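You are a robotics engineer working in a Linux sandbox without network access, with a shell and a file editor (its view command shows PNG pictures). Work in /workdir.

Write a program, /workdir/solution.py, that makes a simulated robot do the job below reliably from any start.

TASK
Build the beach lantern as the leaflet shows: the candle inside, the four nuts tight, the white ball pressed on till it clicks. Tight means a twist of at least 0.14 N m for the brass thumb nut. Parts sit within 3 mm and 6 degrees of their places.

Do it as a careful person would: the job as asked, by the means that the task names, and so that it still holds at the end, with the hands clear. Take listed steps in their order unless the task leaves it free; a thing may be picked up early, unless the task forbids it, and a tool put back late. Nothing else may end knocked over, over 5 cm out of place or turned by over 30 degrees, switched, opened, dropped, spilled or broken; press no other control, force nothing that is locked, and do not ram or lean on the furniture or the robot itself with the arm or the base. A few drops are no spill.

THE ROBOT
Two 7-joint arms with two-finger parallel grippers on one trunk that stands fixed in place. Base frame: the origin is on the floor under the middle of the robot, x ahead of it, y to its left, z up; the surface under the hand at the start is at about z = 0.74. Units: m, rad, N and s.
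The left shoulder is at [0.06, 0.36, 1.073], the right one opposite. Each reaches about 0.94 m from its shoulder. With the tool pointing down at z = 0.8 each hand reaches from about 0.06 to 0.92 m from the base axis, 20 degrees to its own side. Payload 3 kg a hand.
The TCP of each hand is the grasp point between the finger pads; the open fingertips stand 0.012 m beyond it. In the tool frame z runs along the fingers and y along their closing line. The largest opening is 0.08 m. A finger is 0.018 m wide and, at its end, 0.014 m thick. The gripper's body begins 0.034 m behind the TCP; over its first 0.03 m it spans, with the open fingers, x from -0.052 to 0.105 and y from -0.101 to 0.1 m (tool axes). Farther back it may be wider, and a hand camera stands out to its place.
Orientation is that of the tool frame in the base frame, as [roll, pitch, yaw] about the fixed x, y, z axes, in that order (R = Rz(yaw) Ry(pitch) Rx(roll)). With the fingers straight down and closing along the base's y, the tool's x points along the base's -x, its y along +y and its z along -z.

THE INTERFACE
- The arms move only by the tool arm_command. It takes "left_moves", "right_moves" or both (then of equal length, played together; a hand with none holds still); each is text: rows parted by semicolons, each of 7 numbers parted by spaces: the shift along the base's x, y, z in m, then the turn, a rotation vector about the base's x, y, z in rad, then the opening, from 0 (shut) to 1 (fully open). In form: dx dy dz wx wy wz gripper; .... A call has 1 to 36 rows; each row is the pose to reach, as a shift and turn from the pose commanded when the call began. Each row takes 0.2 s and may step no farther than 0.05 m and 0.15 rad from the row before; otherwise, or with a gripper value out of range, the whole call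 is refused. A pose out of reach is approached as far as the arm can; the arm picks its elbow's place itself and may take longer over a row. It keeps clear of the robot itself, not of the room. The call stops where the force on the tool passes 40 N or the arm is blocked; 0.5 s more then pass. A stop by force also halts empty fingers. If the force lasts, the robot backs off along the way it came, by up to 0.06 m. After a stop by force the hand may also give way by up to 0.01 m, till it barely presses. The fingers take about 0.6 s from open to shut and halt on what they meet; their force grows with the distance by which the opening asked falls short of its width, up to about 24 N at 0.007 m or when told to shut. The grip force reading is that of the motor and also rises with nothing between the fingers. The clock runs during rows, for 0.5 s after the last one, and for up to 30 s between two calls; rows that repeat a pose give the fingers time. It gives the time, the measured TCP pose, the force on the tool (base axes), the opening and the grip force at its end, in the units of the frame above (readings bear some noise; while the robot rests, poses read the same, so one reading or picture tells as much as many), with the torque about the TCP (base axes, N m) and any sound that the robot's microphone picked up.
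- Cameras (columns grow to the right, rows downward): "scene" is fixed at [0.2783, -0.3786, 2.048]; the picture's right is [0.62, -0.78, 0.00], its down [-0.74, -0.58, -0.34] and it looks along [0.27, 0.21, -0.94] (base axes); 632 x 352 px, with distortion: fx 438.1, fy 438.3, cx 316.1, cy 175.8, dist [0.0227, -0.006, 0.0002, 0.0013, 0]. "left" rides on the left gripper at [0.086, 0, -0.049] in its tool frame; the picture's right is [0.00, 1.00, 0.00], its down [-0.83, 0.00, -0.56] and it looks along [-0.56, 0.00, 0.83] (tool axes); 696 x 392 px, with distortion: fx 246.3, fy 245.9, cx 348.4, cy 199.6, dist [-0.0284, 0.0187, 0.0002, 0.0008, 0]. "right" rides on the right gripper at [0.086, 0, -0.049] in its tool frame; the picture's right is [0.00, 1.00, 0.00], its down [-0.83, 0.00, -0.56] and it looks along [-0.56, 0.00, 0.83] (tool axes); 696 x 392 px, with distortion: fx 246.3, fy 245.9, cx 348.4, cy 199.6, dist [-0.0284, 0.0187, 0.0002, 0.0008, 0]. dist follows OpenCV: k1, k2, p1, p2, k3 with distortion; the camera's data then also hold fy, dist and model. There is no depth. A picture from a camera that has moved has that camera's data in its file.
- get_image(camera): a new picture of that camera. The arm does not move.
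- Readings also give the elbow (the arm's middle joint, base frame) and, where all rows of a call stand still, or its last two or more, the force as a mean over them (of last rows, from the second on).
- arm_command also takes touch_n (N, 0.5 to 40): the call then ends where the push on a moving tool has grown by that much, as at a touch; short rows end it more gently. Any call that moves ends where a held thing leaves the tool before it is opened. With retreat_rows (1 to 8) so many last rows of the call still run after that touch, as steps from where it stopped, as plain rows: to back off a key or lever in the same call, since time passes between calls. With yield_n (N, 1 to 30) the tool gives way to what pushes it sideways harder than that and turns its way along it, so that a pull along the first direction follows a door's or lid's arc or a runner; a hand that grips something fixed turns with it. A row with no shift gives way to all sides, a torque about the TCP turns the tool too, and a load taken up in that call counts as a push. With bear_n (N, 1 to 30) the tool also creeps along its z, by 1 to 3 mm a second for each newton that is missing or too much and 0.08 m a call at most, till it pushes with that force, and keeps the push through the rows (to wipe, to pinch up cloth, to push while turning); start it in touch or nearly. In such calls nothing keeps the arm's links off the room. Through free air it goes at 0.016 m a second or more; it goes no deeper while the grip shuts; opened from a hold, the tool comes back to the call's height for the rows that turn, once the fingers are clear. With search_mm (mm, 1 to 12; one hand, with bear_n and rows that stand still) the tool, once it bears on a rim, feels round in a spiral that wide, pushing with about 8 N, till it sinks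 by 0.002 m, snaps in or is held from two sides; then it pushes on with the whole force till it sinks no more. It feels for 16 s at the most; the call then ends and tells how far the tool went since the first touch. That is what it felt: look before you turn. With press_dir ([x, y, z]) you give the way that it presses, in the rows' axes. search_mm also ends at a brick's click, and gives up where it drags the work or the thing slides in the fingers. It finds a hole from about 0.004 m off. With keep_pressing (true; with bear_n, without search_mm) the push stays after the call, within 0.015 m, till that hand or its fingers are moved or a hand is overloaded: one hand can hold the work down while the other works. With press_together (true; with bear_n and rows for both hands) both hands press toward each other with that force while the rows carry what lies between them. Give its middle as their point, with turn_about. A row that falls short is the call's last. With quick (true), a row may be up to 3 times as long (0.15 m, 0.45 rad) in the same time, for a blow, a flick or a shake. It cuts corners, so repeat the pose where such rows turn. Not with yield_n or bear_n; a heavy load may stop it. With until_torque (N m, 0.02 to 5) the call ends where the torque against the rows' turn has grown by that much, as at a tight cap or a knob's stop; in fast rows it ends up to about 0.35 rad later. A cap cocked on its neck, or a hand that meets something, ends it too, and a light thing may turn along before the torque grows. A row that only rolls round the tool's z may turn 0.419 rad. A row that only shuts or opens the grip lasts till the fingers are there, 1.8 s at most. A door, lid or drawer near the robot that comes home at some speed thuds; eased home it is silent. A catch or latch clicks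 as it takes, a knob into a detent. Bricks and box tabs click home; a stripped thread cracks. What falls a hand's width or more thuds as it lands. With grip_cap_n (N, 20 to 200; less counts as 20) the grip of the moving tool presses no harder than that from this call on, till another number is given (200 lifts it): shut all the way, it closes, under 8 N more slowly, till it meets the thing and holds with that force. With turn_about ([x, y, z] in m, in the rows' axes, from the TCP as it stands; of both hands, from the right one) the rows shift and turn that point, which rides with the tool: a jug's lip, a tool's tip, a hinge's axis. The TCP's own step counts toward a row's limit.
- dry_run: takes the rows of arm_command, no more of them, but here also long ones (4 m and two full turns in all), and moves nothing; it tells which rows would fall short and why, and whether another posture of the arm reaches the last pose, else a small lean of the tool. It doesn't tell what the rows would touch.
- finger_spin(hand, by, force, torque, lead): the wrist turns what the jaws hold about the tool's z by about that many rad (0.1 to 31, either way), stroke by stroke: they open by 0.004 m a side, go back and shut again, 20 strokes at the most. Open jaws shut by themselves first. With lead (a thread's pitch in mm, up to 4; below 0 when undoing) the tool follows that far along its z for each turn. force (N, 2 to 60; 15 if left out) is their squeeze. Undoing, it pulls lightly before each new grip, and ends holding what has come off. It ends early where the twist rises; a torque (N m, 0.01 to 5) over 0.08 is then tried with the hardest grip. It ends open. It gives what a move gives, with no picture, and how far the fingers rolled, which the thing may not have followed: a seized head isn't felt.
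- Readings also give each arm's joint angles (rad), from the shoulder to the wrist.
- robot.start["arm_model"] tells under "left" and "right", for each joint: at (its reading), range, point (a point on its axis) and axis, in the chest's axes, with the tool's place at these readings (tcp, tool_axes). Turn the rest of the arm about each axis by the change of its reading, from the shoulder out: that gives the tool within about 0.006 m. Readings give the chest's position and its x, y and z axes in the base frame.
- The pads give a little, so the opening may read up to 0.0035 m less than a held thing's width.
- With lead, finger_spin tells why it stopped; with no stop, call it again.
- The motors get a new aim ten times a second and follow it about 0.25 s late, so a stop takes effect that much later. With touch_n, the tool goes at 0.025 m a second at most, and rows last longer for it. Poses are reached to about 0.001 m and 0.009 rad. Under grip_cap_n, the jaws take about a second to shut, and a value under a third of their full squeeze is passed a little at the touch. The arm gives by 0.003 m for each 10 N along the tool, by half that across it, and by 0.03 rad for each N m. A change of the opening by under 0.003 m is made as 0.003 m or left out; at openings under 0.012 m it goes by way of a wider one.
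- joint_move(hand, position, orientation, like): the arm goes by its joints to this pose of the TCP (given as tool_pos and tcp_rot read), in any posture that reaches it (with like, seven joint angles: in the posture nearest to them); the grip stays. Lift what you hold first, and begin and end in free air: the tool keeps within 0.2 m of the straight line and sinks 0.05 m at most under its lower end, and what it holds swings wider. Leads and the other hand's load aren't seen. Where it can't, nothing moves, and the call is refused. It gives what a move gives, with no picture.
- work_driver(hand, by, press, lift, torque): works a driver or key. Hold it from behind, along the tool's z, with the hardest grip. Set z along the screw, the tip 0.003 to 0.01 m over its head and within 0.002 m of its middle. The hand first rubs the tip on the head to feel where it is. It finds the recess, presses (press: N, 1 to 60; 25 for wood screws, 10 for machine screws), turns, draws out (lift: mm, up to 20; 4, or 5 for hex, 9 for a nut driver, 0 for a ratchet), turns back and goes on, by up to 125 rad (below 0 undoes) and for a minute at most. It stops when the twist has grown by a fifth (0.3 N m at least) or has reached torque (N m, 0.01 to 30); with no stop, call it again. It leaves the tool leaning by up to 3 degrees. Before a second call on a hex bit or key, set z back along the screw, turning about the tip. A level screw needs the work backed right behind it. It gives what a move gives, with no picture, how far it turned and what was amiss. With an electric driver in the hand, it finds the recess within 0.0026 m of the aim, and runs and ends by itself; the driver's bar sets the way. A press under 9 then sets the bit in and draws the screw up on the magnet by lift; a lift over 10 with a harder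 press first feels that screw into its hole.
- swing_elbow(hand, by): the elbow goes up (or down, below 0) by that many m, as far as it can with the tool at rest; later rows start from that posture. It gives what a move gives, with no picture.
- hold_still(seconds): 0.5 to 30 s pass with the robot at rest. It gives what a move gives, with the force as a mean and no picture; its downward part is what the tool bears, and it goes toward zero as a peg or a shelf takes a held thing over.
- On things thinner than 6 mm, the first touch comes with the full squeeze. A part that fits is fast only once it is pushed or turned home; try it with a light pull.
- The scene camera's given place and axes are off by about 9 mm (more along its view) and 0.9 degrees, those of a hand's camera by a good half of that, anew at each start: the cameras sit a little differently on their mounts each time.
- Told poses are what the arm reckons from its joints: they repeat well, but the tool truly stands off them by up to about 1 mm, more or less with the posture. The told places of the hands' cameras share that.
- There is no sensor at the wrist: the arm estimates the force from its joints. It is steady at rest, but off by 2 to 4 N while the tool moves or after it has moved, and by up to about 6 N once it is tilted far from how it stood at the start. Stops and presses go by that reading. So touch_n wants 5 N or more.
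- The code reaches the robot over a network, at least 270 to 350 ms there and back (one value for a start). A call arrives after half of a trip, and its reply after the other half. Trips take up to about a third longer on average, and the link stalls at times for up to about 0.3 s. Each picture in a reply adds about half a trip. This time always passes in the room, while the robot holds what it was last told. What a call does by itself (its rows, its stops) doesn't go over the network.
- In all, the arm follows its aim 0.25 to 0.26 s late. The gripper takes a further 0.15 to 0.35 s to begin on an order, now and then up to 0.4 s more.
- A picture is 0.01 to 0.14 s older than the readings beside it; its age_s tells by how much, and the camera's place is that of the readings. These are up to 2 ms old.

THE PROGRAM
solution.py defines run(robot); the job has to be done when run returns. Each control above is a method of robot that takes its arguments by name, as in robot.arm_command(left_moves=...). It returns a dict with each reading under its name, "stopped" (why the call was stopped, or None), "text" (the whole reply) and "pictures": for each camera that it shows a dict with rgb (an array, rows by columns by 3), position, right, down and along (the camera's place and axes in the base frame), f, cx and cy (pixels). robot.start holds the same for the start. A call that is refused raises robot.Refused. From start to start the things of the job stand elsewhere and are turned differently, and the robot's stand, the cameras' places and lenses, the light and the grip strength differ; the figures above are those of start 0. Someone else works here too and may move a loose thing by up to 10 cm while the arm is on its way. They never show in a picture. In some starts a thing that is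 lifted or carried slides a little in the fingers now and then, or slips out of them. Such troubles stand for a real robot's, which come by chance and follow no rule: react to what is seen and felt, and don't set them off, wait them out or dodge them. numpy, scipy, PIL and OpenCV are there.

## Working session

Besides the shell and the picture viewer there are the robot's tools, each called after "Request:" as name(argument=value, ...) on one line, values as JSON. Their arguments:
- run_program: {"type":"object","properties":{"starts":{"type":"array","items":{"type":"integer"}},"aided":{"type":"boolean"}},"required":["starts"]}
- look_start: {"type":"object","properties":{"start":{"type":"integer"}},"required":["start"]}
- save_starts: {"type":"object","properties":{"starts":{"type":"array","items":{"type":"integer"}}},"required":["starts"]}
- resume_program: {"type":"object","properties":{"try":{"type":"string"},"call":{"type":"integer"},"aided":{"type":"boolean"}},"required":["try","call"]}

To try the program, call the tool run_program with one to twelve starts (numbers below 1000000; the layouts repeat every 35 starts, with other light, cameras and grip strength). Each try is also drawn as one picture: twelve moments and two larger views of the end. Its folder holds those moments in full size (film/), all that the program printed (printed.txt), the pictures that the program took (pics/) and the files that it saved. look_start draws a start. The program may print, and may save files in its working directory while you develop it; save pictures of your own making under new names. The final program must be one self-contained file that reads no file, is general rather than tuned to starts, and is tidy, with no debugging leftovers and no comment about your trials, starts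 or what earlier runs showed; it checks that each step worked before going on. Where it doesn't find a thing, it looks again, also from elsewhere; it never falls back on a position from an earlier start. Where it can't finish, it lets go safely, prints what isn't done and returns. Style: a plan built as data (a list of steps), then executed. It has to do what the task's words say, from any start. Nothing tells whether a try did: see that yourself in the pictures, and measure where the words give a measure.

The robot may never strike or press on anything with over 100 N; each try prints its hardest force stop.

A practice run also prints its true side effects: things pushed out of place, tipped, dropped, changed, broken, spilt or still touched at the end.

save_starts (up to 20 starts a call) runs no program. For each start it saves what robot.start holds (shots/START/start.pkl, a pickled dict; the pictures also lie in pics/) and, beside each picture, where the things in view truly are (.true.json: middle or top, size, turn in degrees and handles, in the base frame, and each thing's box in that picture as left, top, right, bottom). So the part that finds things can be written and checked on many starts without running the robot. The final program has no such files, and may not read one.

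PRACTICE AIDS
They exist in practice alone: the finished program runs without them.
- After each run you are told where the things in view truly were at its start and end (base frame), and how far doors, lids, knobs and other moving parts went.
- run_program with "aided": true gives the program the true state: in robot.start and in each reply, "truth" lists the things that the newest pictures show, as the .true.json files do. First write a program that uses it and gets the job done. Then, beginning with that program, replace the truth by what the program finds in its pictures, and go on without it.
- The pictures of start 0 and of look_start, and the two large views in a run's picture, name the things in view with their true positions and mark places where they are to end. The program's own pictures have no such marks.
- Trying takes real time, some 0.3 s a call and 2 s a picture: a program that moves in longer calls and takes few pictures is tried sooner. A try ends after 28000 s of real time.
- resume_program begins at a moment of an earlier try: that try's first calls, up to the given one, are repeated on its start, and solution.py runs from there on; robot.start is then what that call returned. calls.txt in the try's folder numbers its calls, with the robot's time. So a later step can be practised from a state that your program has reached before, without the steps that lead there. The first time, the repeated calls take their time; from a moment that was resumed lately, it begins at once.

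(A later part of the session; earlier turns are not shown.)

```bash
cd /workdir; cat src/30_vision.py src/35_search.py
```

```text
# ---------------------------------------------------------------------------------------------
# Pictures and edge fitting
# ---------------------------------------------------------------------------------------------

def camera_pose(picture):
    left, _, right = np.linalg.svd(np.array([picture[k] for k in ("right", "down", "along")]).T)
    return pose(picture["position"], left @ right)


class View:
    """A hand camera's picture, with the places that it was taken from."""

    def __init__(self, picture, arm):
        self.arm = arm
        self.gap = arm.gap
        self.held = arm.held and replace(arm.held)
        self.light = (np.asarray(picture["rgb"], np.float32) / 255) ** 2.2
        self.told = camera_pose(picture)
        self.tool = self.told @ inverse(arm.mount)
        self.focal = np.array([picture["f"], picture.get("fy", picture["f"])])
        self.centre = np.array([picture["cx"], picture["cy"]])
        self.distortion = picture.get("dist", np.zeros(5))

    @property
    def camera(self):
        return self.told @ self.arm.mount_error

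    def pixels(self, points):
        """Where points in the camera's frame show; far off the picture if they are behind it."""
        k1, k2, p1, p2, k3 = self.distortion
        x, y = (np.clip(points[..., k] / np.maximum(points[..., 2], 1e-4), -3, 3) for k in (0, 1))
        r2 = x * x + y * y
        radial = 1 + r2 * (k1 + r2 * (k2 + r2 * k3))
        bent = np.stack([x * radial + 2 * p1 * x * y + p2 * (r2 + 2 * x * x),
                         y * radial + p1 * (r2 + 2 * y * y) + 2 * p2 * x * y], axis=-1)
        return np.where((r2 < 4)[..., None], bent * self.focal + self.centre, -1e4)

    def project(self, points):
        return self.pixels(carry(inverse(self.camera), points))

    def inside(self, pixels, border=4):
        return ((pixels > border) & (pixels < np.array(self.light.shape[1::-1]) - 1 - border)).all(axis=-1)

    @cached_property
    def fingers(self):
        return [(solid, self.tool) for solid in finger_solids(self.gap, 0.003)]

    @cached_property
    def hand(self):
        """The fingers and what they hold."""
        return self.fingers + (self.held.bodies(self.tool) if self.held else [])

    @cached_property
    def wood(self):
        """The colour of the table, in linear light and of unit length."""
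        pixels = self.project(grid(TABLE, (0.4, 0.84), (-0.5, 0.33), 0.01))
        colours = unit(sample(self.light, pixels)[self.inside(pixels)])
        return unit(np.median(np.vstack([colours] + [self.arm.wood] * 150), axis=0))

    def tint(self, name):
        """How surely each pixel has the named colour."""
        log = np.log(cv2.GaussianBlur(self.light, (0, 0), 0.7) / self.wood.astype(np.float32) + 0.003) / 2.2
        red, yellow = log[..., 0] - log[..., 1], log[..., 1] - log[..., 2]
        dark = ramp(np.median(log[..., 1]) - log[..., 1], 0.8, 1.2) * ramp(red, 0, 0.1)
        return {"blue": ramp(-yellow, 0.4, 0.6),
                "green": ramp(-red, 0.15, 0.35) * ramp(yellow - red, 0.05, 0.2) * ramp(yellow, -0.5, -0.35),
                "pale": ramp(-red - yellow, 0.08, 0.25) * ramp(red, -0.4, -0.3),
                "brass": np.maximum(ramp(yellow, 0.15, 0.5), dark),
                "copper": ramp(red, 0.15, 0.35),
                "beech": ramp(red, 0, 0.06) * ramp(-red, -0.2, -0.12)}[name]

    def clear_of(self, bodies):
        """A mask that is zero where the bodies show."""
        mask = np.ones(self.light.shape[:2], np.uint8)
        for solid, place in bodies:
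            points = carry(inverse(self.camera) @ place, solid.wire)
            pixels = self.pixels(points)
            pixels = pixels[pixels[:, 0] > -1e3]
            if len(pixels):
                cv2.fillConvexPoly(mask, cv2.convexHull(pixels.round().astype(np.int32)), 0)
        return cv2.erode(mask, np.ones((5, 5)))


def ramp(values, low, high):
    return np.clip((values - low) / (high - low), 0, 1)


def grid(z, xs, ys, cell):
    return np.stack(np.meshgrid(np.arange(*xs, cell), np.arange(*ys, cell), [z], indexing="ij"), axis=-1)[:, :, 0]


def sample(image, pixels, how=cv2.INTER_LINEAR):
    pixels = pixels.astype(np.float32)
    return cv2.remap(image, pixels[..., 0], pixels[..., 1], how)


class Sighting:
    """One shape in one view; frame(x) gives its pose in the camera's frame for the unknowns x."""

    def __init__(self, view, shape, frame, blockers=()):
        self.view, self.shape, self.frame, self.blockers = view, shape, frame, blockers
        self.points = self.found = self.normals = self.contrast = None

    def predict(self, x):
        """Works out where the unhidden edges should show, and their outward normals."""
        view, frame = self.view, self.frame(x)
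        points, tangents, outward = self.shape.outline(inverse(frame)[:3, 3])
        pixels = view.pixels(carry(frame, points))
        use = view.inside(pixels, 6)
        for solid, place in self.view.fingers + list(self.blockers):
            camera = inverse(place) @ view.camera
            use &= ~solid.hides(camera[:3, 3], carry(camera @ frame, points), 0.0008)
        points, pixels = points[use], pixels[use]
        along = view.pixels(carry(frame, points + 1e-4 * tangents[use])) - pixels
        normals = unit(along[:, ::-1] * (1, -1))
        off = view.pixels(carry(frame, points + 1e-4 * outward[use])) - pixels
        self.points, self.normals = points, normals * np.sign(dot(off, normals))[:, None]
        return pixels

    def strength(self, pixels, offsets):
        """How strong an edge lies at each offset along the normals."""
        line = pixels[:, None] + self.normals[:, None] * offsets[None, :, None]
        across = (self.normals[:, ::-1] * (1, -1))[:, None]
        inner, outer = (sum(sample(self.view.light, line + side * self.normals[:, None] + k * across,
                                   cv2.INTER_CUBIC) for k in (-0.8, 0, 0.8)) / 3 for side in (-0.5, 0.5))
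        brightness = np.linalg.norm(inner, axis=-1).mean(axis=1) + 0.01
        step = (inner - outer) / brightness[:, None, None]
        if self.shape.tone is not None:
            return np.maximum(step @ self.shape.tone, 0)
        # Grain and shadows only change how much of the wood's colour there is, so that counts less.
        wood = self.view.wood
        return np.linalg.norm(step - 0.8 * (step @ wood)[..., None] * wood, axis=-1)

    def search(self, x, window):
        """Finds the edge that lies best within so many pixels of each predicted one."""
        pixels = self.predict(x)
        if not len(pixels):
            self.found, self.contrast = pixels, np.zeros(0)
            return
        offsets = np.arange(-window - 1.5, window + 1.51, 0.25)
        strength = self.strength(pixels, offsets)
        peaks = (strength >= ndimage.maximum_filter1d(strength, 5, axis=1)) & (np.abs(offsets) <= window)
        best = (strength * peaks * np.exp(-0.5 * (offsets / window) ** 2)).argmax(axis=1)
        rows = np.arange(len(best))
        self.contrast = strength[rows, best] * peaks[rows, best]
        weight = np.maximum(strength - 0.6 * self.contrast[:, None], 0) * (np.abs(offsets - offsets[best, None]) <= 1.5)
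        self.found = pixels + self.normals * (weight @ offsets / (weight.sum(axis=1) + 1e-9))[:, None]

    @property
    def strong(self):
        return self.contrast > EDGE_FLOOR

    def misses(self, x):
        """Pixels between the predicted and the found edges."""
        return dot(self.view.pixels(carry(self.frame(x), self.points)) - self.found, self.normals)

    def support(self, x):
        """How clearly the edges show; the few that run across the picture count as much as all together."""
        clear = ramp(self.contrast, 0, 0.15) * (np.abs(self.misses(x)) < 1.2)
        crosswise = self.normals[:, 1] ** 2
        return clear @ crosswise / (crosswise.sum() + 1e-6) + clear.sum() / max(1, len(clear))


class Fit:
    """Fits unknowns, known to be zero within their spreads, to the edges of some sightings.

    One more unknown takes up the part of a pixel by which all outlines seem swollen or shrunk.
    """

    def __init__(self, sightings, spreads, windows=(5, 3, 2, 1.5), start=None):
        spreads = np.append(spreads, 0.3)
        x = np.zeros(len(spreads)) if start is None else np.append(start, 0)

        def misses(values):
            return [s.misses(values[:-1]) + values[-1] for s in sightings]

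        for window in windows:
            for sighting in sightings:
                sighting.search(x[:-1], window)
            strong = np.concatenate([s.strong for s in sightings])
            miss = np.concatenate(misses(x))
            slopes = np.array([(np.concatenate(misses(x + 1e-6 * e)) - miss) / 1e-6 for e in np.eye(len(x))]).T
            step = np.zeros(len(x))
            for scale in np.geomspace(window, max(0.6, window / 3), 6):
                weight = strong / (1 + ((miss + slopes @ step) / scale) ** 2) ** 2
                information = slopes.T @ (slopes * weight[:, None]) + np.diag(spreads ** -2)
                step = -np.linalg.solve(information, slopes.T @ (weight * miss) + x / spreads ** 2)
            x = x + step
        self.x = x[:-1]
        self.surprise = ((x / spreads) ** 2).sum()
        agreeing = [s.strong & (np.abs(miss) < 0.9) for s, miss in zip(sightings, misses(x))]
        self.count = int(sum(a.sum() for a in agreeing))
        self.share = self.count / max(1, sum(len(a) for a in agreeing))
        self.shares = [a.mean() if len(a) else 0.0 for a in agreeing]


# ---------------------------------------------------------------------------------------------
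# Searching the table
# ---------------------------------------------------------------------------------------------

CELL = 0.002


def from_above(views, images, masks, points):
    """The mean, over the views, of what their images show at the points; near views count more."""
    total = weights = 0
    for view, image, mask in zip(views, images, masks):
        pixels = view.project(points)
        weight = sample(mask.astype(np.float32), pixels) * 0.1 / ((points - view.camera[:3, 3]) ** 2).sum(axis=-1)
        total, weights = total + weight * sample(image.astype(np.float32), pixels), weights + weight
    return total / (weights + 0.05)


def stencil(marks, yaw, cell):
    """A filter that takes the mean round an outline, and in its holes, from the mean within it."""
    reach = int(np.linalg.norm(marks[0][:, :2], axis=1).max() / cell) + 7
    zones = np.zeros((2 * reach + 1, 2 * reach + 1), np.uint8)
    for k, loop in enumerate(marks):
        cells = carry(upright(0, 0, 0, yaw), loop)[:, 1::-1] / cell + reach
        cv2.fillPoly(zones, [(cells * 16).round().astype(np.int32)], 2 if k else 1, shift=4)
    away = ndimage.distance_transform_edt(zones == 0)
    others = [zone / zone.sum() for zone in ((away > 1.2) & (away < 5.2), zones == 2) if zone.any()]
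    return ((zones == 1) / (zones == 1).sum() - np.mean(others, axis=0)).astype(np.float32)


def matches(image, points, marks, yaws, cell):
    """Scores and poses at which an image from above matches the marks, best first."""
    scores = np.empty((len(yaws), *image.shape), np.float32)
    for k, yaw in enumerate(yaws):
        scores[k] = cv2.filter2D(image.astype(np.float32), -1, stencil(marks, yaw, cell), borderType=cv2.BORDER_REPLICATE)
    found = []
    for k, yaw in enumerate(yaws):
        tops = cv2.dilate(scores.take(range(k - 4, k + 5), axis=0, mode="wrap").max(axis=0), np.ones((9, 9)))
        found += [(scores[k, i, j], upright(*points[i, j] - marks[0][0, 2] * UP, yaw))
                  for i, j in np.argwhere((scores[k] == tops) & (tops > 0.05))]
    return sorted(found, key=lambda pair: -pair[0])


def candidates(views, kind, bounds, bodies=(), yaws=None):
    """Scores and poses of the places that have a kind's colour in its outline, best first."""
    points = grid(TABLE + kind.rest + kind.marks[0][0, 2], *bounds, CELL)
    masks = [view.clear_of(view.hand + list(bodies)) for view in views]
    tint = from_above(views, (view.tint(kind.tint) for view in views), masks, points)
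    if yaws is None:
        yaws = np.arange(0, 2 * np.pi / kind.turns, 0.06) if kind.turns else [0.0]
    return matches(tint, points, kind.marks, yaws, CELL)


def likeliest(views, kind, bounds, yaws=None):
    """The pose of a large thing that has to be there."""
    for _, place in candidates(views, kind, bounds, yaws=yaws):
        return place
    raise Trouble(f"the {kind.name} is not to be seen")


def refine(views, kind, place, spreads, windows=(5, 3, 2, 1.5), bodies=()):
    """Fits a standing part's pose to the views; the spreads go along and about its own axes."""
    fit = Fit([Sighting(view, kind.shape, lambda x, seen=inverse(view.camera) @ place: seen @ twist(x), bodies)
               for view in views], spreads, windows)
    return place @ twist(fit.x), fit


def refine_together(views, parts, about, spreads, windows, around):
    """Fits one level shift and turn, about a pose, to parts that stand fast together."""
    def sighting(view, part):
        seen, offset = inverse(view.camera) @ about, inverse(about) @ part.place
        blockers = [body for other in around if other is not part and other.kind is not BASE for body in other.bodies()]
        return Sighting(view, part.kind.shape, lambda x: seen @ upright(x[0], x[1], 0, x[2]) @ offset, blockers)

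    fit = Fit([sighting(view, part) for view in views for part in parts], spreads, windows)
    return about @ upright(fit.x[0], fit.x[1], 0, fit.x[2]) @ inverse(about), fit


def refine_held(view, kind, place):
    """A held part's pose in the tool's frame: about as it was, or else slid down and swung."""
    tool = inverse(view.camera) @ view.tool
    down = -view.tool[2, :3]

    def attempt(start, spreads, windows):
        sighting = Sighting(view, kind.shape, lambda x: tool @ twist(x) @ start)
        fit = Fit([sighting], spreads, windows)
        return sighting.support(fit.x) - 0.01 * fit.surprise, twist(fit.x) @ start

    middle = Part(kind, place).middle
    lever = np.cross(middle, down)[1]
    swings = np.sign(lever) * np.arange(0, 0.3, 0.07) if abs(lever) > 0.012 else [0]
    options = [attempt(place, (0.0007, 0.0005, 0.0004, 0.006, min(kind.sway, 0.006), 0.006), (4, 3, 2, 1.5))]
    for slide, swing in itertools.product(np.arange(0, 0.02, 0.003), swings):
        start = twist((0, 0, 0, 0, swing, 0)) @ shifted(place, slide * down)
        if carry(start, kind.shape.wire)[:, 2].min() < FINGER_TIP - 0.001:
            score, found = attempt(start, (0.0015, 0.0005, 0.002, 0.006, kind.sway, 0.006), (6, 4, 3, 2, 1.5))
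            options.append((score - 0.05 - 3 * abs(slide) - abs(swing), found))
    return max(options, key=lambda option: option[0])[1]


def bore_darkness(views, place):
    """How much darker than the face round it a nut's bore looks, where a view sees a face."""
    scores = []
    for view, (height, outward) in itertools.product(views, ((NUT.shape.height, 1), (0, -1))):
        rings = view.project(carry(place, [circle(radius, height, sides=12) for radius in (0.001, 0.0058)]))
        if outward * unit(view.camera[:3, 3] - place[:3, 3]) @ place[:3, 2] > 0.35 and view.inside(rings).all():
            bore, face = np.median(sample(view.light, rings).sum(axis=-1), axis=1)
            scores.append(np.clip(1 - bore / (face + 1e-6), -0.3, 1))
    return sum(scores) / (len(scores) + 0.5)


def best_fit(views, kind, starts, spreads, bodies, windows=None):
    """The score, the pose and the fit that come out best from some starting poses."""
    fits = [refine(views, kind, start, spreads, windows or kind.windows, bodies) for start in starts]
    return max(((fit.share + (0.5 * bore_darkness(views, found) if kind is NUT else 0), found, fit) for found, fit in fits),
               key=lambda option: option[0])


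def refine_lying_post(views, spot, bodies):
    """The best fit of a post that lies about there: on the table, on its rack, or with an end on each."""
    flat = leaning(POST, spot, yaw_of(spot), QUARTER)
    starts = [flat, shifted(flat, POST.rest * UP)] + [leaning(POST, spot, yaw_of(spot) + k * np.pi, 1.43) for k in (0, 1)]
    return best_fit(views, POST, starts, (0.003, 0.004, 0.004, 0.06, 0.06, 0.05), bodies, (6, 4, 3, 2, 1.5))[1:]


def refine_found(views, kind, place, bodies):
    """The best fit of a part whose colour shows about there, whether it stands or has toppled."""
    if kind is LYING_POST:
        return refine_lying_post(views, place, bodies)
    starts = [place]
    if kind.shape is POST.shape:
        starts = [by_grooves(views, upright(*place[:2, 3], TABLE + z)) for z in (POST.rest, 0)]
    elif kind is NUT:
        starts += [shifted(place, STRIP.shape.height * UP)]
    seen = replace(kind, shape=kind.crown) if kind.crown else kind
    score, found, fit = best_fit(views, seen, starts, (0.008, 0.008, *kind.play), bodies)
    if kind is PANE and 0.3 < score < 0.8:
        # A pane that has dropped back into its rack may ride on one end of the slot.
        starts = [found @ twist((-0.09 * pitch, 0, 0.008, 0, pitch, 0)) for pitch in (-0.17, 0.17)]
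        other = best_fit(views, seen, starts, (0.008, 0.008, *ASKEW, 0.1), bodies)
    elif kind.falls and score < (1 if kind is NUT else 0.8):
        starts = [shifted(leaning(kind, place, yaw, lean), 0.008 * (kind is LYING_HOOD) * heading(yaw))
                  for lean in kind.falls for yaw in np.arange(12) * np.pi / 6]
        windows = kind.windows if kind is NUT else (10, 8, *kind.windows)
        other = best_fit(views, kind, starts, (0.004, 0.004, 0.2 * kind.waist, 0.1, 0.1, FIXED), bodies, windows)
    else:
        return found, fit
    return other[1:] if other[0] > score + 0.13 and lean_of(other[1]) > 0.09 + 0.13 * (kind is NUT) else (found, fit)


def find(views, kind, count, bounds, bodies):
    """Up to so many poses at which both the colour and the edges of a kind of part show."""
    found = []
    options = candidates(views, kind, bounds, bodies, yaws=[0.0] if kind.turns == 1 else None)
    for score, place in options[:36 if kind is PANE else count + 3]:
        if score > (0.08 if kind is PANE else max(0.3, 0.4 * options[0][0])):
            near = [view for view in views if view.inside(view.project(place[:3, 3]), 10)]
            near = sorted(near, key=lambda view: apart(view.camera, place))[:10] or views[:1]
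            hiding = [(solid, at) for solid, at in bodies if apart(at, place) < 0.15]
            place, fit = refine_found(near, kind, place, hiding)
            if fit.share > kind.proof:
                found.append((fit.share + (kind is not PANE) * score, place))
    chosen = []
    for _, place in sorted(found, key=lambda pair: -pair[0]):
        if all(apart(place, other) > (0.04 if kind is PANE else 0.015) for other in chosen):
            chosen.append(place)
    for other in OTHERWISE.get(kind, ()):
        if len(chosen) < count:
            known = [body for place in chosen for body in Part(kind, place).bodies()]
            chosen += [place for place in find(views, other, count - len(chosen), bounds, list(bodies) + known)
                       if all(apart(place, there) > 0.015 for there in chosen)]
    return chosen[:count]


def by_grooves(views, place):
    """A post's pose from the pattern on its top, turned so that the grooves face its x and y."""
    x, y, z = carry(place, POST.shape.height * UP)
    points = grid(z, (x - 0.02, x + 0.02), (y - 0.02, y + 0.02), 0.0005)
    blues = [view.light[..., 2] for view in views]
    images = (np.minimum(blue / (np.percentile(sample(blue, view.project(points)), 93) + 1e-3), 1)
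              for blue, view in zip(blues, views))
    top = from_above(views, images, [view.clear_of(view.hand) for view in views], points)
    options = matches(top, points, POST_TOP, np.arange(0, 2 * np.pi, 0.05), 0.0005)
    return options[0][1] if options else place


def calibrate(views, plates):
    """Fits each camera's true place on its hand together with the places of the blue plates."""
    arms = list(dict.fromkeys(view.arm for view in views))

    def frame(view, number):
        own, plate = 6 * arms.index(view.arm), 6 * (len(arms) + number)
        return lambda x: inverse(view.told @ twist(x[own:own + 6])) @ plates[number][1] @ twist(x[plate:plate + 6])

    spreads = [0.01] * 6 * len(arms) + [0.02, 0.02, 0.0002, 0.001, 0.001, 0.1] * len(plates)
    start = None
    for some in ([view for view in views if view.tool[2, 3] > 1], views, views):
        fit = Fit([Sighting(view, kind.shape, frame(view, k)) for view in some for k, (kind, _) in enumerate(plates)],
                  spreads, (14, 10, 6, 4, 2, 1.5), start)
        start = fit.x
    for k, arm in enumerate(arms):
        arm.mount_error = twist(fit.x[6 * k:6 * k + 6])
    return fit


def table_bounds(views):
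    """The table's front edge and its right and left edges: the strongest long lines near them."""
    points = grid(TABLE, (0.2, 1.0), (-0.72, 0.54), CELL)
    masks = [view.clear_of(view.hand) for view in views]
    seen = from_above(views, masks, masks, points)
    colour = np.dstack([np.log(from_above(views, [view.light[..., k] for view in views], masks, points)
                               / (seen + 1e-3) + 0.01) for k in range(3)])
    colour[seen < 0.6] = np.nan

    def edge(strips, places, low, high):
        change = np.linalg.norm(np.nan_to_num(strips[4:] - strips[:-4]).mean(axis=1), axis=-1)
        places = places[2:-2]
        return places[(change * (places > low) * (places < high)).argmax()]

    xs, ys = points[:, 0, 0], points[0, :, 1]
    lengthwise = colour[xs > 0.4].swapaxes(0, 1)
    return (edge(colour[:, np.abs(ys) < 0.4], xs, 0.2, 0.42),
            edge(lengthwise, ys, -0.72, -0.45), edge(lengthwise, ys, 0.28, 0.54))


def find_leaflet(views):
    """The leaflet's pose: its edges tell how far off it stands, and its white foot how far aside."""
    place = likeliest(views, LEAFLET, ((0.6, 1.1), (-0.45, 0.35)), np.linspace(-0.15, 0.15, 11))
    masks = [view.clear_of(view.hand) for view in views]
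    ys = np.arange(-0.4, 0.4, CELL)
    for _ in range(2):
        place, _ = refine(views, LEAFLET, place, (0.02, 0.003, FIXED, FIXED, FIXED, 0.05), (12, 8, 5, 3, 2))
        foot = carry(place, np.c_[np.full(len(ys), 0.002), ys, np.full(len(ys), 0.003)])[None]
        white = from_above(views, (view.tint("pale") for view in views), masks, foot)[0]
        place = place @ pose((0, ys[ndimage.uniform_filter1d(white, int(0.418 / CELL)).argmax()], 0))
    return place


def find_strip(views, leaflet):
    """The pose of the low wooden strip in front of the leaflet, or None."""
    x, y = leaflet[:2, 3]
    for _, place in candidates(views, STRIP, ((0.6, x), (y - 0.15, y + 0.15)), Part(LEAFLET, leaflet).bodies(),
                               np.linspace(-0.5, 0.5, 21))[:1]:
        place, fit = refine(views, STRIP, place, (0.005, 0.005, FIXED, FIXED, FIXED, 0.05))
        return place if fit.share > 0.6 else None
```

```bash
cd /workdir; cat src/40_arm.py src/50_scene.py
```

```text
# ---------------------------------------------------------------------------------------------
# The arms
# ---------------------------------------------------------------------------------------------

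PITCH_MM = 0.8


class Posture:
    """About how an arm stands at a tool pose, with its elbow up."""

    def __init__(self, tool, shoulder, side):
        axis = tool[:3, 2]
        plumb = axis[2] < -0.9995
        flange = forearm = tool[:3, 3] - 0.207 * axis - shoulder
        for _ in range(3):
            outward = unit(flange * (1, 1, 0) if plumb else forearm - axis * (forearm @ axis))
            centre = flange - 0.088 * outward
            reach, azimuth = np.linalg.norm(centre), np.arctan2(centre[1], centre[0])
            pitch = 0.2117 + np.arccos(min(1, (reach ** 2 + 0.0476) / (0.7856 * reach))) - np.arcsin(centre[2] / reach)
            forearm = np.cos(pitch) * heading(azimuth) - np.sin(pitch) * UP
        ahead, aside, _ = outward @ tool[:3, :3]
        hinge = tool[:3, :3] @ (aside, -ahead, 0)
        self.reach, self.centre, self.forearm, self.inward = reach, shoulder + centre, forearm, -side * hinge
        self.bend = np.arctan2(forearm @ outward, forearm @ axis)
        self.roll = np.arccos(np.clip(hinge @ heading(azimuth + QUARTER), -1, 1))
        self.turn = wrapped(np.arctan2(-aside, -ahead) + side * QUARTER / 2)     # from the middle of its range
        # With a tilted tool and a nearly straight wrist the arm would swing about.
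        self.calm = plumb or (self.bend > 0.22 and self.roll < 1.3)
        self.possible = self.calm and 0.25 < reach < 0.714 and abs(self.turn) < 2.65

    @property
    def wrist(self):
        return pose(self.centre, np.c_[np.cross(self.forearm, self.inward), self.inward, -self.forearm])


class Arm:
    """One arm, with what is known of its tool and its camera."""

    def __init__(self, robot, name):
        self.robot, self.name = robot, name
        self.side = 1 if name == "left" else -1
        self.shoulder = np.array([0.06, 0.36 * self.side, 1.073])
        self.home = stance((0.38, 0.38 * self.side, 1.05))
        self.gate = stance((0.55, 0.34 * self.side, 1.05))      # here a twist of the arm hardly moves its elbow
        self.mount_error = np.eye(4)
        self.wood = unit(np.array([1.0, 0.62, 0.27]))
        self.bias = np.eye(4)
        self.opening = FULL_OPENING
        self.held = None
        self.source = None      # the tool pose at which it took what it holds
        self.heard = ""
        self.note(robot.start)
        self.tool = self.reading
        # Small differences from the usual mount are only the readings' noise.
        offset = (inverse(self.reading @ MOUNT) @ camera_pose(robot.start["pictures"][name]))[:3, 3]
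        self.mount = MOUNT @ pose(offset * (np.abs(offset) > 0.0025))

    def note(self, reply):
        self.reply = reply
        self.reading = pose(reply[self.name + "_tool_pos"],
                            Rotation.from_euler("xyz", reply[self.name + "_tcp_rot"]).as_matrix())
        self.gap = reply[self.name + "_finger_gap"]
        self.joints = np.array(reply[self.name + "_joint angles"])
        self.heard += reply.get("heard") or ""

    def look(self):
        """Takes a picture; its camera data also tell best where the tool stands."""
        view = View(self.robot.get_image(camera=self.name)["pictures"][self.name], self)
        self.tool = view.tool
        self.bias = inverse(self.reading) @ view.tool
        return view

    def azimuth(self, tool):
        return np.arctan2(*(tool[:3, 3] - self.shoulder)[1::-1])

    def posture(self, tool):
        return Posture(tool, self.shoulder, self.side)

    def wrist_turn(self, tool):
        return self.posture(tool).turn

    def elbow_y(self, tool):
        """About where the elbow is at a pose; a turn of the wrist takes it along a little."""
        flange = tool @ pose(-0.207 * UP)
        return (flange[1, 3] - 0.44 * np.sin(self.azimuth(flange))
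                - 0.022 * (self.wrist_turn(tool) - self.side * QUARTER / 2))

    def strain(self, tool):
        """How awkward a pose is, and the way up from it; infinite where the arm can't take it."""
        here = self.posture(tool)
        if not here.possible or self.side * tool[1, 3] < -0.16:
            return np.inf
        above = self.posture(shifted(tool, (0.99 - tool[2, 3]) * UP))
        if not above.possible:
            return np.inf
        return (15 * max(0, here.reach - 0.65, above.reach - 0.65) + 0.12 * max(0, abs(here.turn) - 0.8) ** 2
                + np.linalg.norm(tool[:2, 2]) * (2.5 + 10 * max(0, 0.45 - here.bend)) + 0.7 * here.roll)

    def vantage(self, place, height):
        """A point at the height, about over a place, that is within easy reach and away from the walls."""
        x, y = min(place[0, 3], 0.74), self.side * np.clip(self.side * place[1, 3], -0.13, 0.4)
        offset = np.array([x, y]) - self.shoulder[:2]
        return np.append(self.shoulder[:2] + unit(offset) * np.clip(np.linalg.norm(offset), 0.46, 0.7), height)

    def line(self, start, goal, step):
        """Poses from start to goal, no farther apart than step; the wrist keeps to its range."""
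        yaws = [self.wrist_turn(p) + self.azimuth(p) - self.side * QUARTER / 2 for p in (start, goal)]
        lean, last_lean = (turn(-yaw * UP) @ p[:3, :3] for yaw, p in zip(yaws, (start, goal)))
        swing, shift = turn_vector(last_lean @ lean.T), goal[:3, 3] - start[:3, 3]
        angle = np.hypot(yaws[1] - yaws[0], np.linalg.norm(swing))
        count = max(1, int(np.ceil(max(np.linalg.norm(shift) / step, angle / 0.13))))
        return [pose(start[:3, 3] + k * shift,
                     turn((yaws[0] + k * (yaws[1] - yaws[0])) * UP) @ turn(k * swing) @ lean)
                for k in np.arange(1, count + 1) / count]

    def play(self, poses, **options):
        """Runs one call through the poses and tells whether it was stopped."""
        rows = [(*(p[:3, 3] - self.tool[:3, 3]), *turn_vector(p[:3, :3] @ self.tool[:3, :3].T),
                 self.opening / FULL_OPENING) for p in poses]
        text = "; ".join(" ".join(f"{value:.5f}" for value in row) for row in rows)
        self.note(self.robot.arm_command(**{self.name + "_moves": text}, **options))
        stopped = bool(self.reply["stopped"])
        self.tool = self.reading @ self.bias if stopped or "bear_n" in options else poses[-1]
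        return stopped

    def follow(self, poses, **options):
        """Runs through any number of poses and tells whether it was stopped."""
        while poses:
            turned_by = np.cumsum([np.linalg.norm(turn_vector(b[:3, :3] @ a[:3, :3].T))
                                   for a, b in zip([self.tool] + poses, poses[:36])])
            count = int((turned_by < 3).sum())
            if self.play(poses[:count], **options):
                return True
            poses = poses[count:]
        return False

    def go(self, *goals, step=0.04, first=()):
        """Moves through free air along straight lines, resting at each goal."""
        poses = list(first)
        for goal in goals:
            poses += self.line(poses[-1] if poses else self.tool, goal, step) + [goal]
        if self.follow(poses):
            raise Trouble(f"the {self.name} hand was stopped on its way")
        if np.linalg.norm((self.reading @ self.bias - self.tool)[:3, 3]) > 0.006:
            self.tool = self.reading @ self.bias
            raise Trouble(f"the {self.name} hand fell short")

    def twist_for(self, goal):
        """By how much the upper arm's two roll joints are set too far against each other for a goal.

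        That swings the elbow aside; when the arm reaches far, it should keep a little inward.
        """
        wanted = -self.side * np.clip(2 * (apart(goal, pose(self.shoulder)) - 0.55), 0, 0.3)
        return self.joints[0] - self.joints[2] - wanted

    def untwist(self, goal):
        excess = self.twist_for(goal)
        if abs(excess) > 0.15:
            with contextlib.suppress(self.robot.Refused):
                self.note(self.robot.joint_move(
                    hand=self.name, position=list(self.reply[self.name + "_tool_pos"]),
                    orientation=list(self.reply[self.name + "_tcp_rot"]),
                    like=(self.joints + 0.65 * excess * np.array([-1, 0, 1, 0, 0, 0, 0])).tolist()))
                self.tool = self.reading @ self.bias

    def aim(self, place):
        """The tool pose that brings the held part into a place.

        The wrist can't make very small turns, so then the part's underside alone is aimed.
        """
        tool = place @ inverse(self.held.place)
        if np.linalg.norm(turn_vector(tool[:3, :3] @ self.tool[:3, :3].T)) < 0.012:
            return pose(place[:3, 3] - self.tool[:3, :3] @ self.held.place[:3, 3], self.tool[:3, :3])
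        return tool

    def holds(self):
        """Whether the fingers still have what they took."""
        return self.held is not None and 0.4 * self.held.kind.width < self.gap < self.held.kind.width + 0.005

    def feel(self, goal, step=0.004, force=6):
        """Moves gently to the goal and tells whether it touched something on the way."""
        return self.follow(self.line(self.tool, goal, step) + [goal], touch_n=force)

    def set_fingers(self, opening):
        self.opening = opening
        self.play([self.tool])

    def spin(self, angle, torque, floor):
        """Screws the nut between the fingers down, and rolls the open hand back, no lower than the floor.

        Gives the angle that the fingers went, and whether the twist reached the torque.
        """
        rotation = self.tool[:3, :3]
        self.note(self.robot.finger_spin(hand=self.name, by=float(angle), force=45, torque=torque, lead=PITCH_MM))
        rolled, tight = abs(self.reply.get("fingers rolled", 0)), "torque asked for" in (self.reply["stopped"] or "")
        self.opening = NUT.opening
        x, y, z = self.look().tool[:3, 3]
        self.go(pose((x, y, max(z, floor)), rotation))
        return rolled, tight


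# ---------------------------------------------------------------------------------------------
# What stands where, and how much room that leaves
# ---------------------------------------------------------------------------------------------

class Clutter:
    """Bodies, each a solid with its pose, made ready for clearance checks."""

    def __init__(self, bodies):
        self.bodies = [(solid, inverse(place)) for solid, place in bodies]
        wires = [carry(place, solid.wire) for solid, place in bodies]
        self.boxes = np.array([(wire.min(axis=0), wire.max(axis=0)) for wire in wires])
        self.points = np.vstack(wires)

    def room(self, other, frame, most=0.03):
        """The gap between these bodies and the others, which are placed at the frame."""
        return min(self.gap_to(carry(frame, other.points), most),
                   other.gap_to(carry(inverse(frame), self.points), most))

    def gap_to(self, points, most):
        points = points[((points > self.boxes.min(axis=(0, 1)) - most) & (points < self.boxes.max(axis=(0, 1)) + most)).all(axis=1)]
        if len(points):
            near = ((self.boxes[:, 0] - most < points.max(axis=0)) & (self.boxes[:, 1] + most > points.min(axis=0))).all(axis=1)
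            for k in np.flatnonzero(near):
                solid, into = self.bodies[k]
                most = min(most, solid.distance(carry(into, points)).min())
        return most


def fixed_together(solids):
    return [(solid, np.eye(4)) for solid in solids]


def as_before(kind, place, earlier):
    """A nut's ends look alike, so it is taken to point the way that it did when it was last there."""
    for part in earlier if kind is NUT else ():
        if part.kind is NUT and apart(part.place, place) < 0.04 and part.place[:3, 2] @ place[:3, 2] < -0.5:
            return overturned(NUT, place)
    return place


class Scene:
    """The lantern so far, base first, and the loose parts and the fixtures, as last seen."""

    def __init__(self):
        self.lantern, self.loose, self.fixtures = [], [], []
        self.bounds = None
        self.failed = []        # tool poses from which a part could not be taken

    def furnish(self, views):
        """Finds the table's edges, the leaflet and the walls."""
        front, right, left = table_bounds(views)
        leaflet = find_leaflet(views)
        back = leaflet[0, 3] + 0.2
        self.bounds = (front, back - 0.01), (right, left)
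        self.fixtures = Part(LEAFLET, leaflet).bodies() + fixed_together(
            [box((front, back), (right - 0.1, right - 0.005), (TABLE, 1.3)),
             box((back, back + 0.1), (right, left), (TABLE, 1.3))])
        strip = find_strip(views, leaflet)
        if strip is not None:
            self.fixtures += Part(STRIP, strip).bodies()

    def add_racks(self):
        """Takes the racks to lie under the rows of posts and panes."""
        for kind, half_width, overhang, height in ((POST, 0.018, 0.03, 0.01), (PANE, 0.057, 0.03, 0.02)):
            row = np.array([part.place[:2, 3] for part in self.of_kind(kind)])
            if len(row) > 1:
                along = np.linalg.svd(row - row.mean(axis=0))[2][0]
                self.fixtures.append((slab(np.ptp(row @ along) / 2 + overhang, half_width, 0, height),
                                      upright(*row.mean(axis=0), TABLE, np.arctan2(along[1], along[0]))))

    def identify(self, views, held=()):
        """Finds the lantern and the loose parts afresh; each hides its place from those after it."""
        if self.lantern:
            self.find_lantern(views, [np.eye(4)], self.lantern_guesses(views))
        earlier, self.loose = self.loose, []
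        for kind in (BASE, FRAME, POST, PANE, HOOD, CANDLE, CUP, NUT, BALL):
            missing = self.missing(kind, held)
            for place in find(views, kind, missing, self.bounds, self.screens()) if missing else []:
                if not self.on_lantern(place):
                    self.loose.append(Part(kind, as_before(kind, place, earlier)))

    def screens(self, without=None):
        """The leaflet and the parts that may hide others."""
        parts = self.lantern + [part for part in self.loose if part is not without and part.kind is not FRAME]
        return self.fixtures[:1] + [body for part in parts for body in part.bodies()]

    def missing(self, kind, held=()):
        return kind.count - sum(part.kind is kind for part in [*self.lantern, *self.loose, *held])

    def on_lantern(self, place):
        return bool(self.lantern) and np.abs((inverse(self.origin) @ place)[:2, 3]).max() < 0.06

    def lantern_guesses(self, views):
        """Moves that would bring the lantern's uppermost blue plate to where such a plate shows."""
        plate = [part for part in self.lantern if part.kind.tint == "blue"][-1]
        for _, place in candidates(views, replace(plate.kind, rest=plate.place[2, 3] - TABLE), self.bounds)[:3]:
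            yield from (way @ inverse(level(plate.place)) for way in ways_round(plate.kind, place))

    def find_lantern(self, views, likely, unlikely):
        """Corrects the lantern's place, starting from guesses at how it has been moved."""
        def attempt(change):
            parts = [Part(part.kind, change @ part.place) for part in self.lantern]
            near = sorted(views, key=lambda view: apart(view.camera, parts[0].place))[:4]
            correction, fit = refine_together(near, [part for part in parts if part.kind is not PANE], parts[0].place,
                                              (0.005, 0.005, 0.06), (8, 5, 3, 2, 1.5), parts)
            return fit.share - 0.02 * abs(yaw_of(change)), correction @ change

        results = [attempt(change) for change in likely]
        if max(share for share, _ in results) < 0.62:
            results += [attempt(change) for change in unlikely]
        share, change = max(results, key=lambda pair: pair[0])
        if share < 0.42:
            raise Trouble("the lantern is not to be seen")
        self.move_lantern(change)

    def shows_filled(self, views, seat):
        """Whether the views show a part in the seat."""
        _, fit = refine(views, seat.kind, self.origin @ seat.place, (0.001, 0.001, 0.001, FIXED, FIXED, FIXED),
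                        (3, 2, 1.5), [body for part in self.lantern if part is not seat.part for body in part.bodies()])
        return fit.share > seat.sure

    def begin_lantern(self, base):
        self.loose.remove(base)
        base.place = upright(*base.place[:2, 3], TABLE, yaw_of(base.place))
        self.lantern = [base] + [Part(ROD, base.place @ upright(*rod, 0)) for rod in RODS]

    def move_lantern(self, change):
        for part in self.lantern:
            part.place = change @ part.place

    @property
    def origin(self):
        """The frame in which the seats are given."""
        return self.lantern[0].place

    def of_kind(self, kind):
        return [part for part in self.loose if part.kind is kind]

    def top(self):
        """The height of the tallest part."""
        return max([TABLE + ROD_TOP] + [part.place[2, 3] + part.kind.shape.height for part in self.lantern])

    def bodies(self, without=None):
        return self.fixtures + [body for part in self.lantern + self.loose if part is not without for body in part.bodies()]

    def misgiving(self, tool):
        """How often a part could not be taken from about this pose."""
        return sum(apart(tool, other) < 0.015 and np.abs(tool - other).max() < 0.4 for other in self.failed)
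```

```bash
cd /workdir; cat src/55_planning.py
```

```text
# ---------------------------------------------------------------------------------------------
# Choosing grips, places and ways
# ---------------------------------------------------------------------------------------------

HAND_BODY, WRIST_BODY = Clutter(fixed_together(HAND)), Clutter(fixed_together(WRIST))


def headroom(body, frame):
    return carry(frame, body.points)[:, 2].min() - TABLE


class Judge:
    """Rates tool poses for taking or leaving one part: lower is better, infinite won't do."""

    def __init__(self, scene, part):
        self.clutter = Clutter(scene.bodies(without=part))
        self.fingers = Clutter(fixed_together(finger_solids(part.kind.opening)))
        self.wall = scene.bounds[1][0]
        self.known = {}

    def rate(self, arm, tool):
        key = (arm, (tool.round(4) + 0.0).tobytes())
            elbow_room = arm.elbow_y(tool) - self.wall
            self.known[key] = arm.strain(tool) + (30 * max(0, 0.17 - elbow_room) if elbow_room > 0.125 else np.inf)
            if self.known[key] < np.inf:
                self.known[key] += self.crowding(arm, tool)

    def crowding(self, arm, tool):
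        cost = 0.0
        for body, frame, weight, ample in ((HAND_BODY, tool, 20, 0.02), (WRIST_BODY, arm.posture(tool).wrist, 80, 0.03)):
            room = min(self.clutter.room(body, frame), headroom(body, frame))
            if room < 0.004:
                return np.inf
            cost += weight * max(0, ample - room)
        finger_room = self.clutter.room(self.fingers, shifted(tool, 0.003 * UP), 0.012)
        return np.inf if finger_room < 0.002 else cost + 40 * (0.012 - finger_room)


@dataclass
class Transfer:
    """Which arm takes which part by which grip, and the pose in which it leaves it."""

    cost: float
    arm: Arm
    part: Part
    grip: np.ndarray
    goal: np.ndarray


def leverage(kind, grip):
    """How far from the part's middle a grip holds it; a shift aside counts extra."""
    return np.linalg.norm(grip[:3, 3] - kind.shape.height / 2 * UP) + 0.25 * np.linalg.norm(grip[:2, 3])


def best_transfer(scene, arms, parts, grips, goals):
    """The easiest way to bring one of the parts, by one of the grips, into one of the poses, or None."""
    best = Transfer(np.inf, None, None, None, None)
    for part in parts:
        judge = Judge(scene, part)
        least = min(leverage(part.kind, grip) for grip in grips)
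        takes = [(arm.strain(part.settled @ grip), arm, grip) for arm in arms for grip in grips]
        for strain, arm, grip in sorted(takes, key=lambda take: take[0]):
            if strain >= best.cost:
                break
            tool = part.settled @ grip
            cost = judge.rate(arm, tool) + 40 * (leverage(part.kind, grip) - least) + scene.misgiving(tool)
            for goal in goals if cost < best.cost else []:
                total = cost + judge.rate(arm, goal @ grip) + 0.1 * abs(arm.wrist_turn(goal @ grip) - arm.wrist_turn(tool))
                if total < best.cost:
                    best = Transfer(total, arm, part, grip, goal)
    return best if best.arm else None


def toppled_grips(part):
    """Ways to take a toppled part by its waist: a cost, the part, the tool's tilt and pose,
    and the sense in which the tool has to tilt to raise the part's top."""
    kind = part.kind
    ends = [part.place] + [overturned(kind, part.place)] * (kind is POST)
    askews = (0,) if kind is POST else np.arange(12) * np.pi / 6 if lean_of(part.place) > 2.8 else (0, 0.25, -0.25)
    for place, askew, sense, tilt in itertools.product(ends, askews, (1, -1), TILTS):
        waist = carry(place, kind.waist * UP)
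        take = stance(waist, np.arctan2(*place[1::-1, 2]) + askew + (sense < 0) * np.pi, tilt)
        take = take @ pose(min(0, (waist[2] - TABLE - lowest_grip(tilt)) / np.cos(tilt)) * UP)
        if Clutter(part.bodies()).room(HAND_BODY, take) > 0.004:
            yield 3 * abs(askew) * np.sin(lean_of(place)), Part(kind, place), tilt, take, sense


def best_righting(scene, arms, part):
    """The best way to tip a toppled part so far that it drops onto its foot, or None.

    Failing that, it is laid on its side somewhere else.
    """
    kind, judge = part.kind, Judge(scene, part)
    body = Clutter(fixed_together(kind.shape.solids))
    spots = free_spots(scene, part)
    takes = [(cost + judge.rate(arm, take) + scene.misgiving(take), arm, held, tilt, take, sense)
             for cost, held, tilt, take, sense in toppled_grips(part) for arm in arms]
    leans = [(7 * lean, lean) for lean in np.arange(0, kind.steady + 0.01, 0.1)]
    leans += [(20 + 4 * abs(lean - QUARTER), lean) for lean in (QUARTER, 1.75, 1.9)]
    best = Transfer(np.inf, None, None, None, None)
    for cost, arm, held, tilt, take, sense in sorted(takes, key=lambda option: option[0]):
        grip = inverse(held.place) @ take
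        for penalty, lean in leans if cost < best.cost else ():
            swung = tilt + sense * (lean_of(held.place) - lean)
            leave = resting(kind, stance((0, 0, 0), 0, swung) @ inverse(grip)) @ grip
            drop = max(0, lowest_grip(swung) + TABLE - leave[2, 3], 0.006 - headroom(HAND_BODY, leave))
            least = cost + penalty + 150 * drop + 2.5 * np.linalg.norm(leave[:2, 2])
            for spot, yaw in itertools.product(spots, np.arange(12) * np.pi / 6) if drop < 0.012 else ():
                if least < best.cost:
                    tool = upright(*spot[:2, 3], drop, yaw) @ leave
                    total = cost + penalty + 150 * drop + judge.rate(arm, tool)
                    if total < best.cost and judge.clutter.room(body, tool @ inverse(grip)) > 0.02:
                        best = Transfer(total, arm, held, grip, tool @ inverse(grip))
    return best if best.arm else None


def free_spots(scene, part, site=None):
    """A few places on the table, not far off, with room all round for a small part."""
    (front, _), (right, left) = scene.bounds
    points = grid(TABLE, (max(front + 0.08, 0.38), 0.74), (right + 0.16, left - 0.1), 0.02).reshape(-1, 3)
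    reach = np.linalg.norm(part.kind.shape.wire[:, :2], axis=1).max()
    bodies = scene.bodies(without=part) + ([] if site is None else Part(BASE, site).bodies())
    others = np.vstack([carry(place, solid.wire) for solid, place in bodies])
    tall = others[:, 2] > TABLE + 0.04
    room, hand_room = (cKDTree(some[:, :2]).query(points[:, :2])[0] for some in (others, others[tall]))
    cost = (np.linalg.norm(points - part.place[:3, 3], axis=1)
            + 8 * np.maximum(0, 0.05 + reach - room) + 4 * np.maximum(0, 0.12 - hand_room))
    spots = []
    for k in np.argsort(cost):
        spot = pose(points[k])
        if len(spots) < 6 and room[k] > max(reach + 0.025, 0.065) and all(apart(spot, other) > 0.05 for other in spots):
            spots.append(spot)
    return spots


def building_sites(scene, base):
    """Poses for the base, best first, each with the small parts that are in the way there."""
    small = [part for part in scene.loose if part.kind.turns == 0]
    heavy = Clutter(scene.fixtures + [body for part in scene.loose if part not in [base, *small] for body in part.bodies()])
    plate = BASE.shape.solids[0]
    footprint = Clutter(fixed_together([plate]))
    radii = np.array([part.kind.shape.wire[:, 0].max() for part in small])
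    centres = np.array([part.place[:3, 3] for part in small]) + 0.01 * UP
    front = scene.bounds[0][0]
    here = level(base.place)
    places = [here] + [upright(*point, yaw) for point in grid(TABLE, (0.44, 0.64), (-0.1, 0.06), 0.01).reshape(-1, 3)
                       for yaw in yaw_of(here) + np.arange(-3, 3) * QUARTER / 6]
    sites = []
    for place in places:
        rods = carry(place, square(0.047, 0))
        reach = np.hypot(rods[:, 0] - 0.06, np.abs(rods[:, 1]) + 0.36).max()
        if reach < 0.75 and np.abs(rods[:, 1]).max() < 0.15 and rods[:, 0].min() > front + 0.05:
            room = heavy.room(footprint, place, 0.06)
            gaps = plate.distance(carry(inverse(place), centres)) - radii
            if room > (0.012 if place is not here else -np.inf):
                cost = (10 * max(0, reach - 0.7) + 20 * (0.06 - room) + 0.3 * (place is not here)
                        + 3 * np.linalg.norm(place[:2, 3] - (0.52, -0.02))
                        + np.interp(gaps, (0.03, 0.06), (0.7, 0)).sum())
                sites.append((cost, place, [part for part, gap in zip(small, gaps) if gap < 0.03]))
    return [site[1:] for site in sorted(sites, key=lambda site: site[0])]


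def clear_way(scene, arm, goal, floor):
    """Waypoints up, across and down to the goal, with all that the hand holds above the floor."""
    held = arm.held.bodies() if arm.held else []
    hand = Clutter(fixed_together(HAND + finger_solids(arm.opening)) + held)
    clutter = Clutter(scene.bodies())

    def room(tool):
        return min(clutter.room(hand, tool), clutter.room(WRIST_BODY, arm.posture(tool).wrist))

    def ways(first, last):
        """The straight one, and those with the hand upright, and drawn back, while it turns."""
        yield [first, last]
        for back in (0, 0.08, 0.16):
            yield [first, *(shifted(untilted(end), -back * heading(arm.azimuth(end))) for end in (first, last)), last]

    ends = arm.tool, goal
    hang = max(end[2, 3] - carry(end, hand.points)[:, 2].min() for end in ends)
    lowest = max(floor + hang, min(end[2, 3] for end in ends))
    for margin in (0.02, 0.008, 0.003):
        for height in np.arange(lowest, 1.12, 0.02):
            tops = [shifted(end, max(0, height - end[2, 3]) * UP) for end in ends]
            needed = min(margin, *(0.8 * room(top) for top in tops))
            reach = max(0.715, *(arm.posture(top).reach + 0.005 for top in tops))
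            for way in ways(*tops) if needed > min(margin, 0.009) - 1e-6 else ():
                poses = [p for a, b in zip(way, way[1:]) for p in arm.line(a, b, 0.02)]
                if all(p.calm and p.reach < reach for p in map(arm.posture, poses)) and all(room(p) >= needed for p in poses):
                    return way + [goal]
    raise Trouble(f"there is no clear way for the {arm.name} hand")
```

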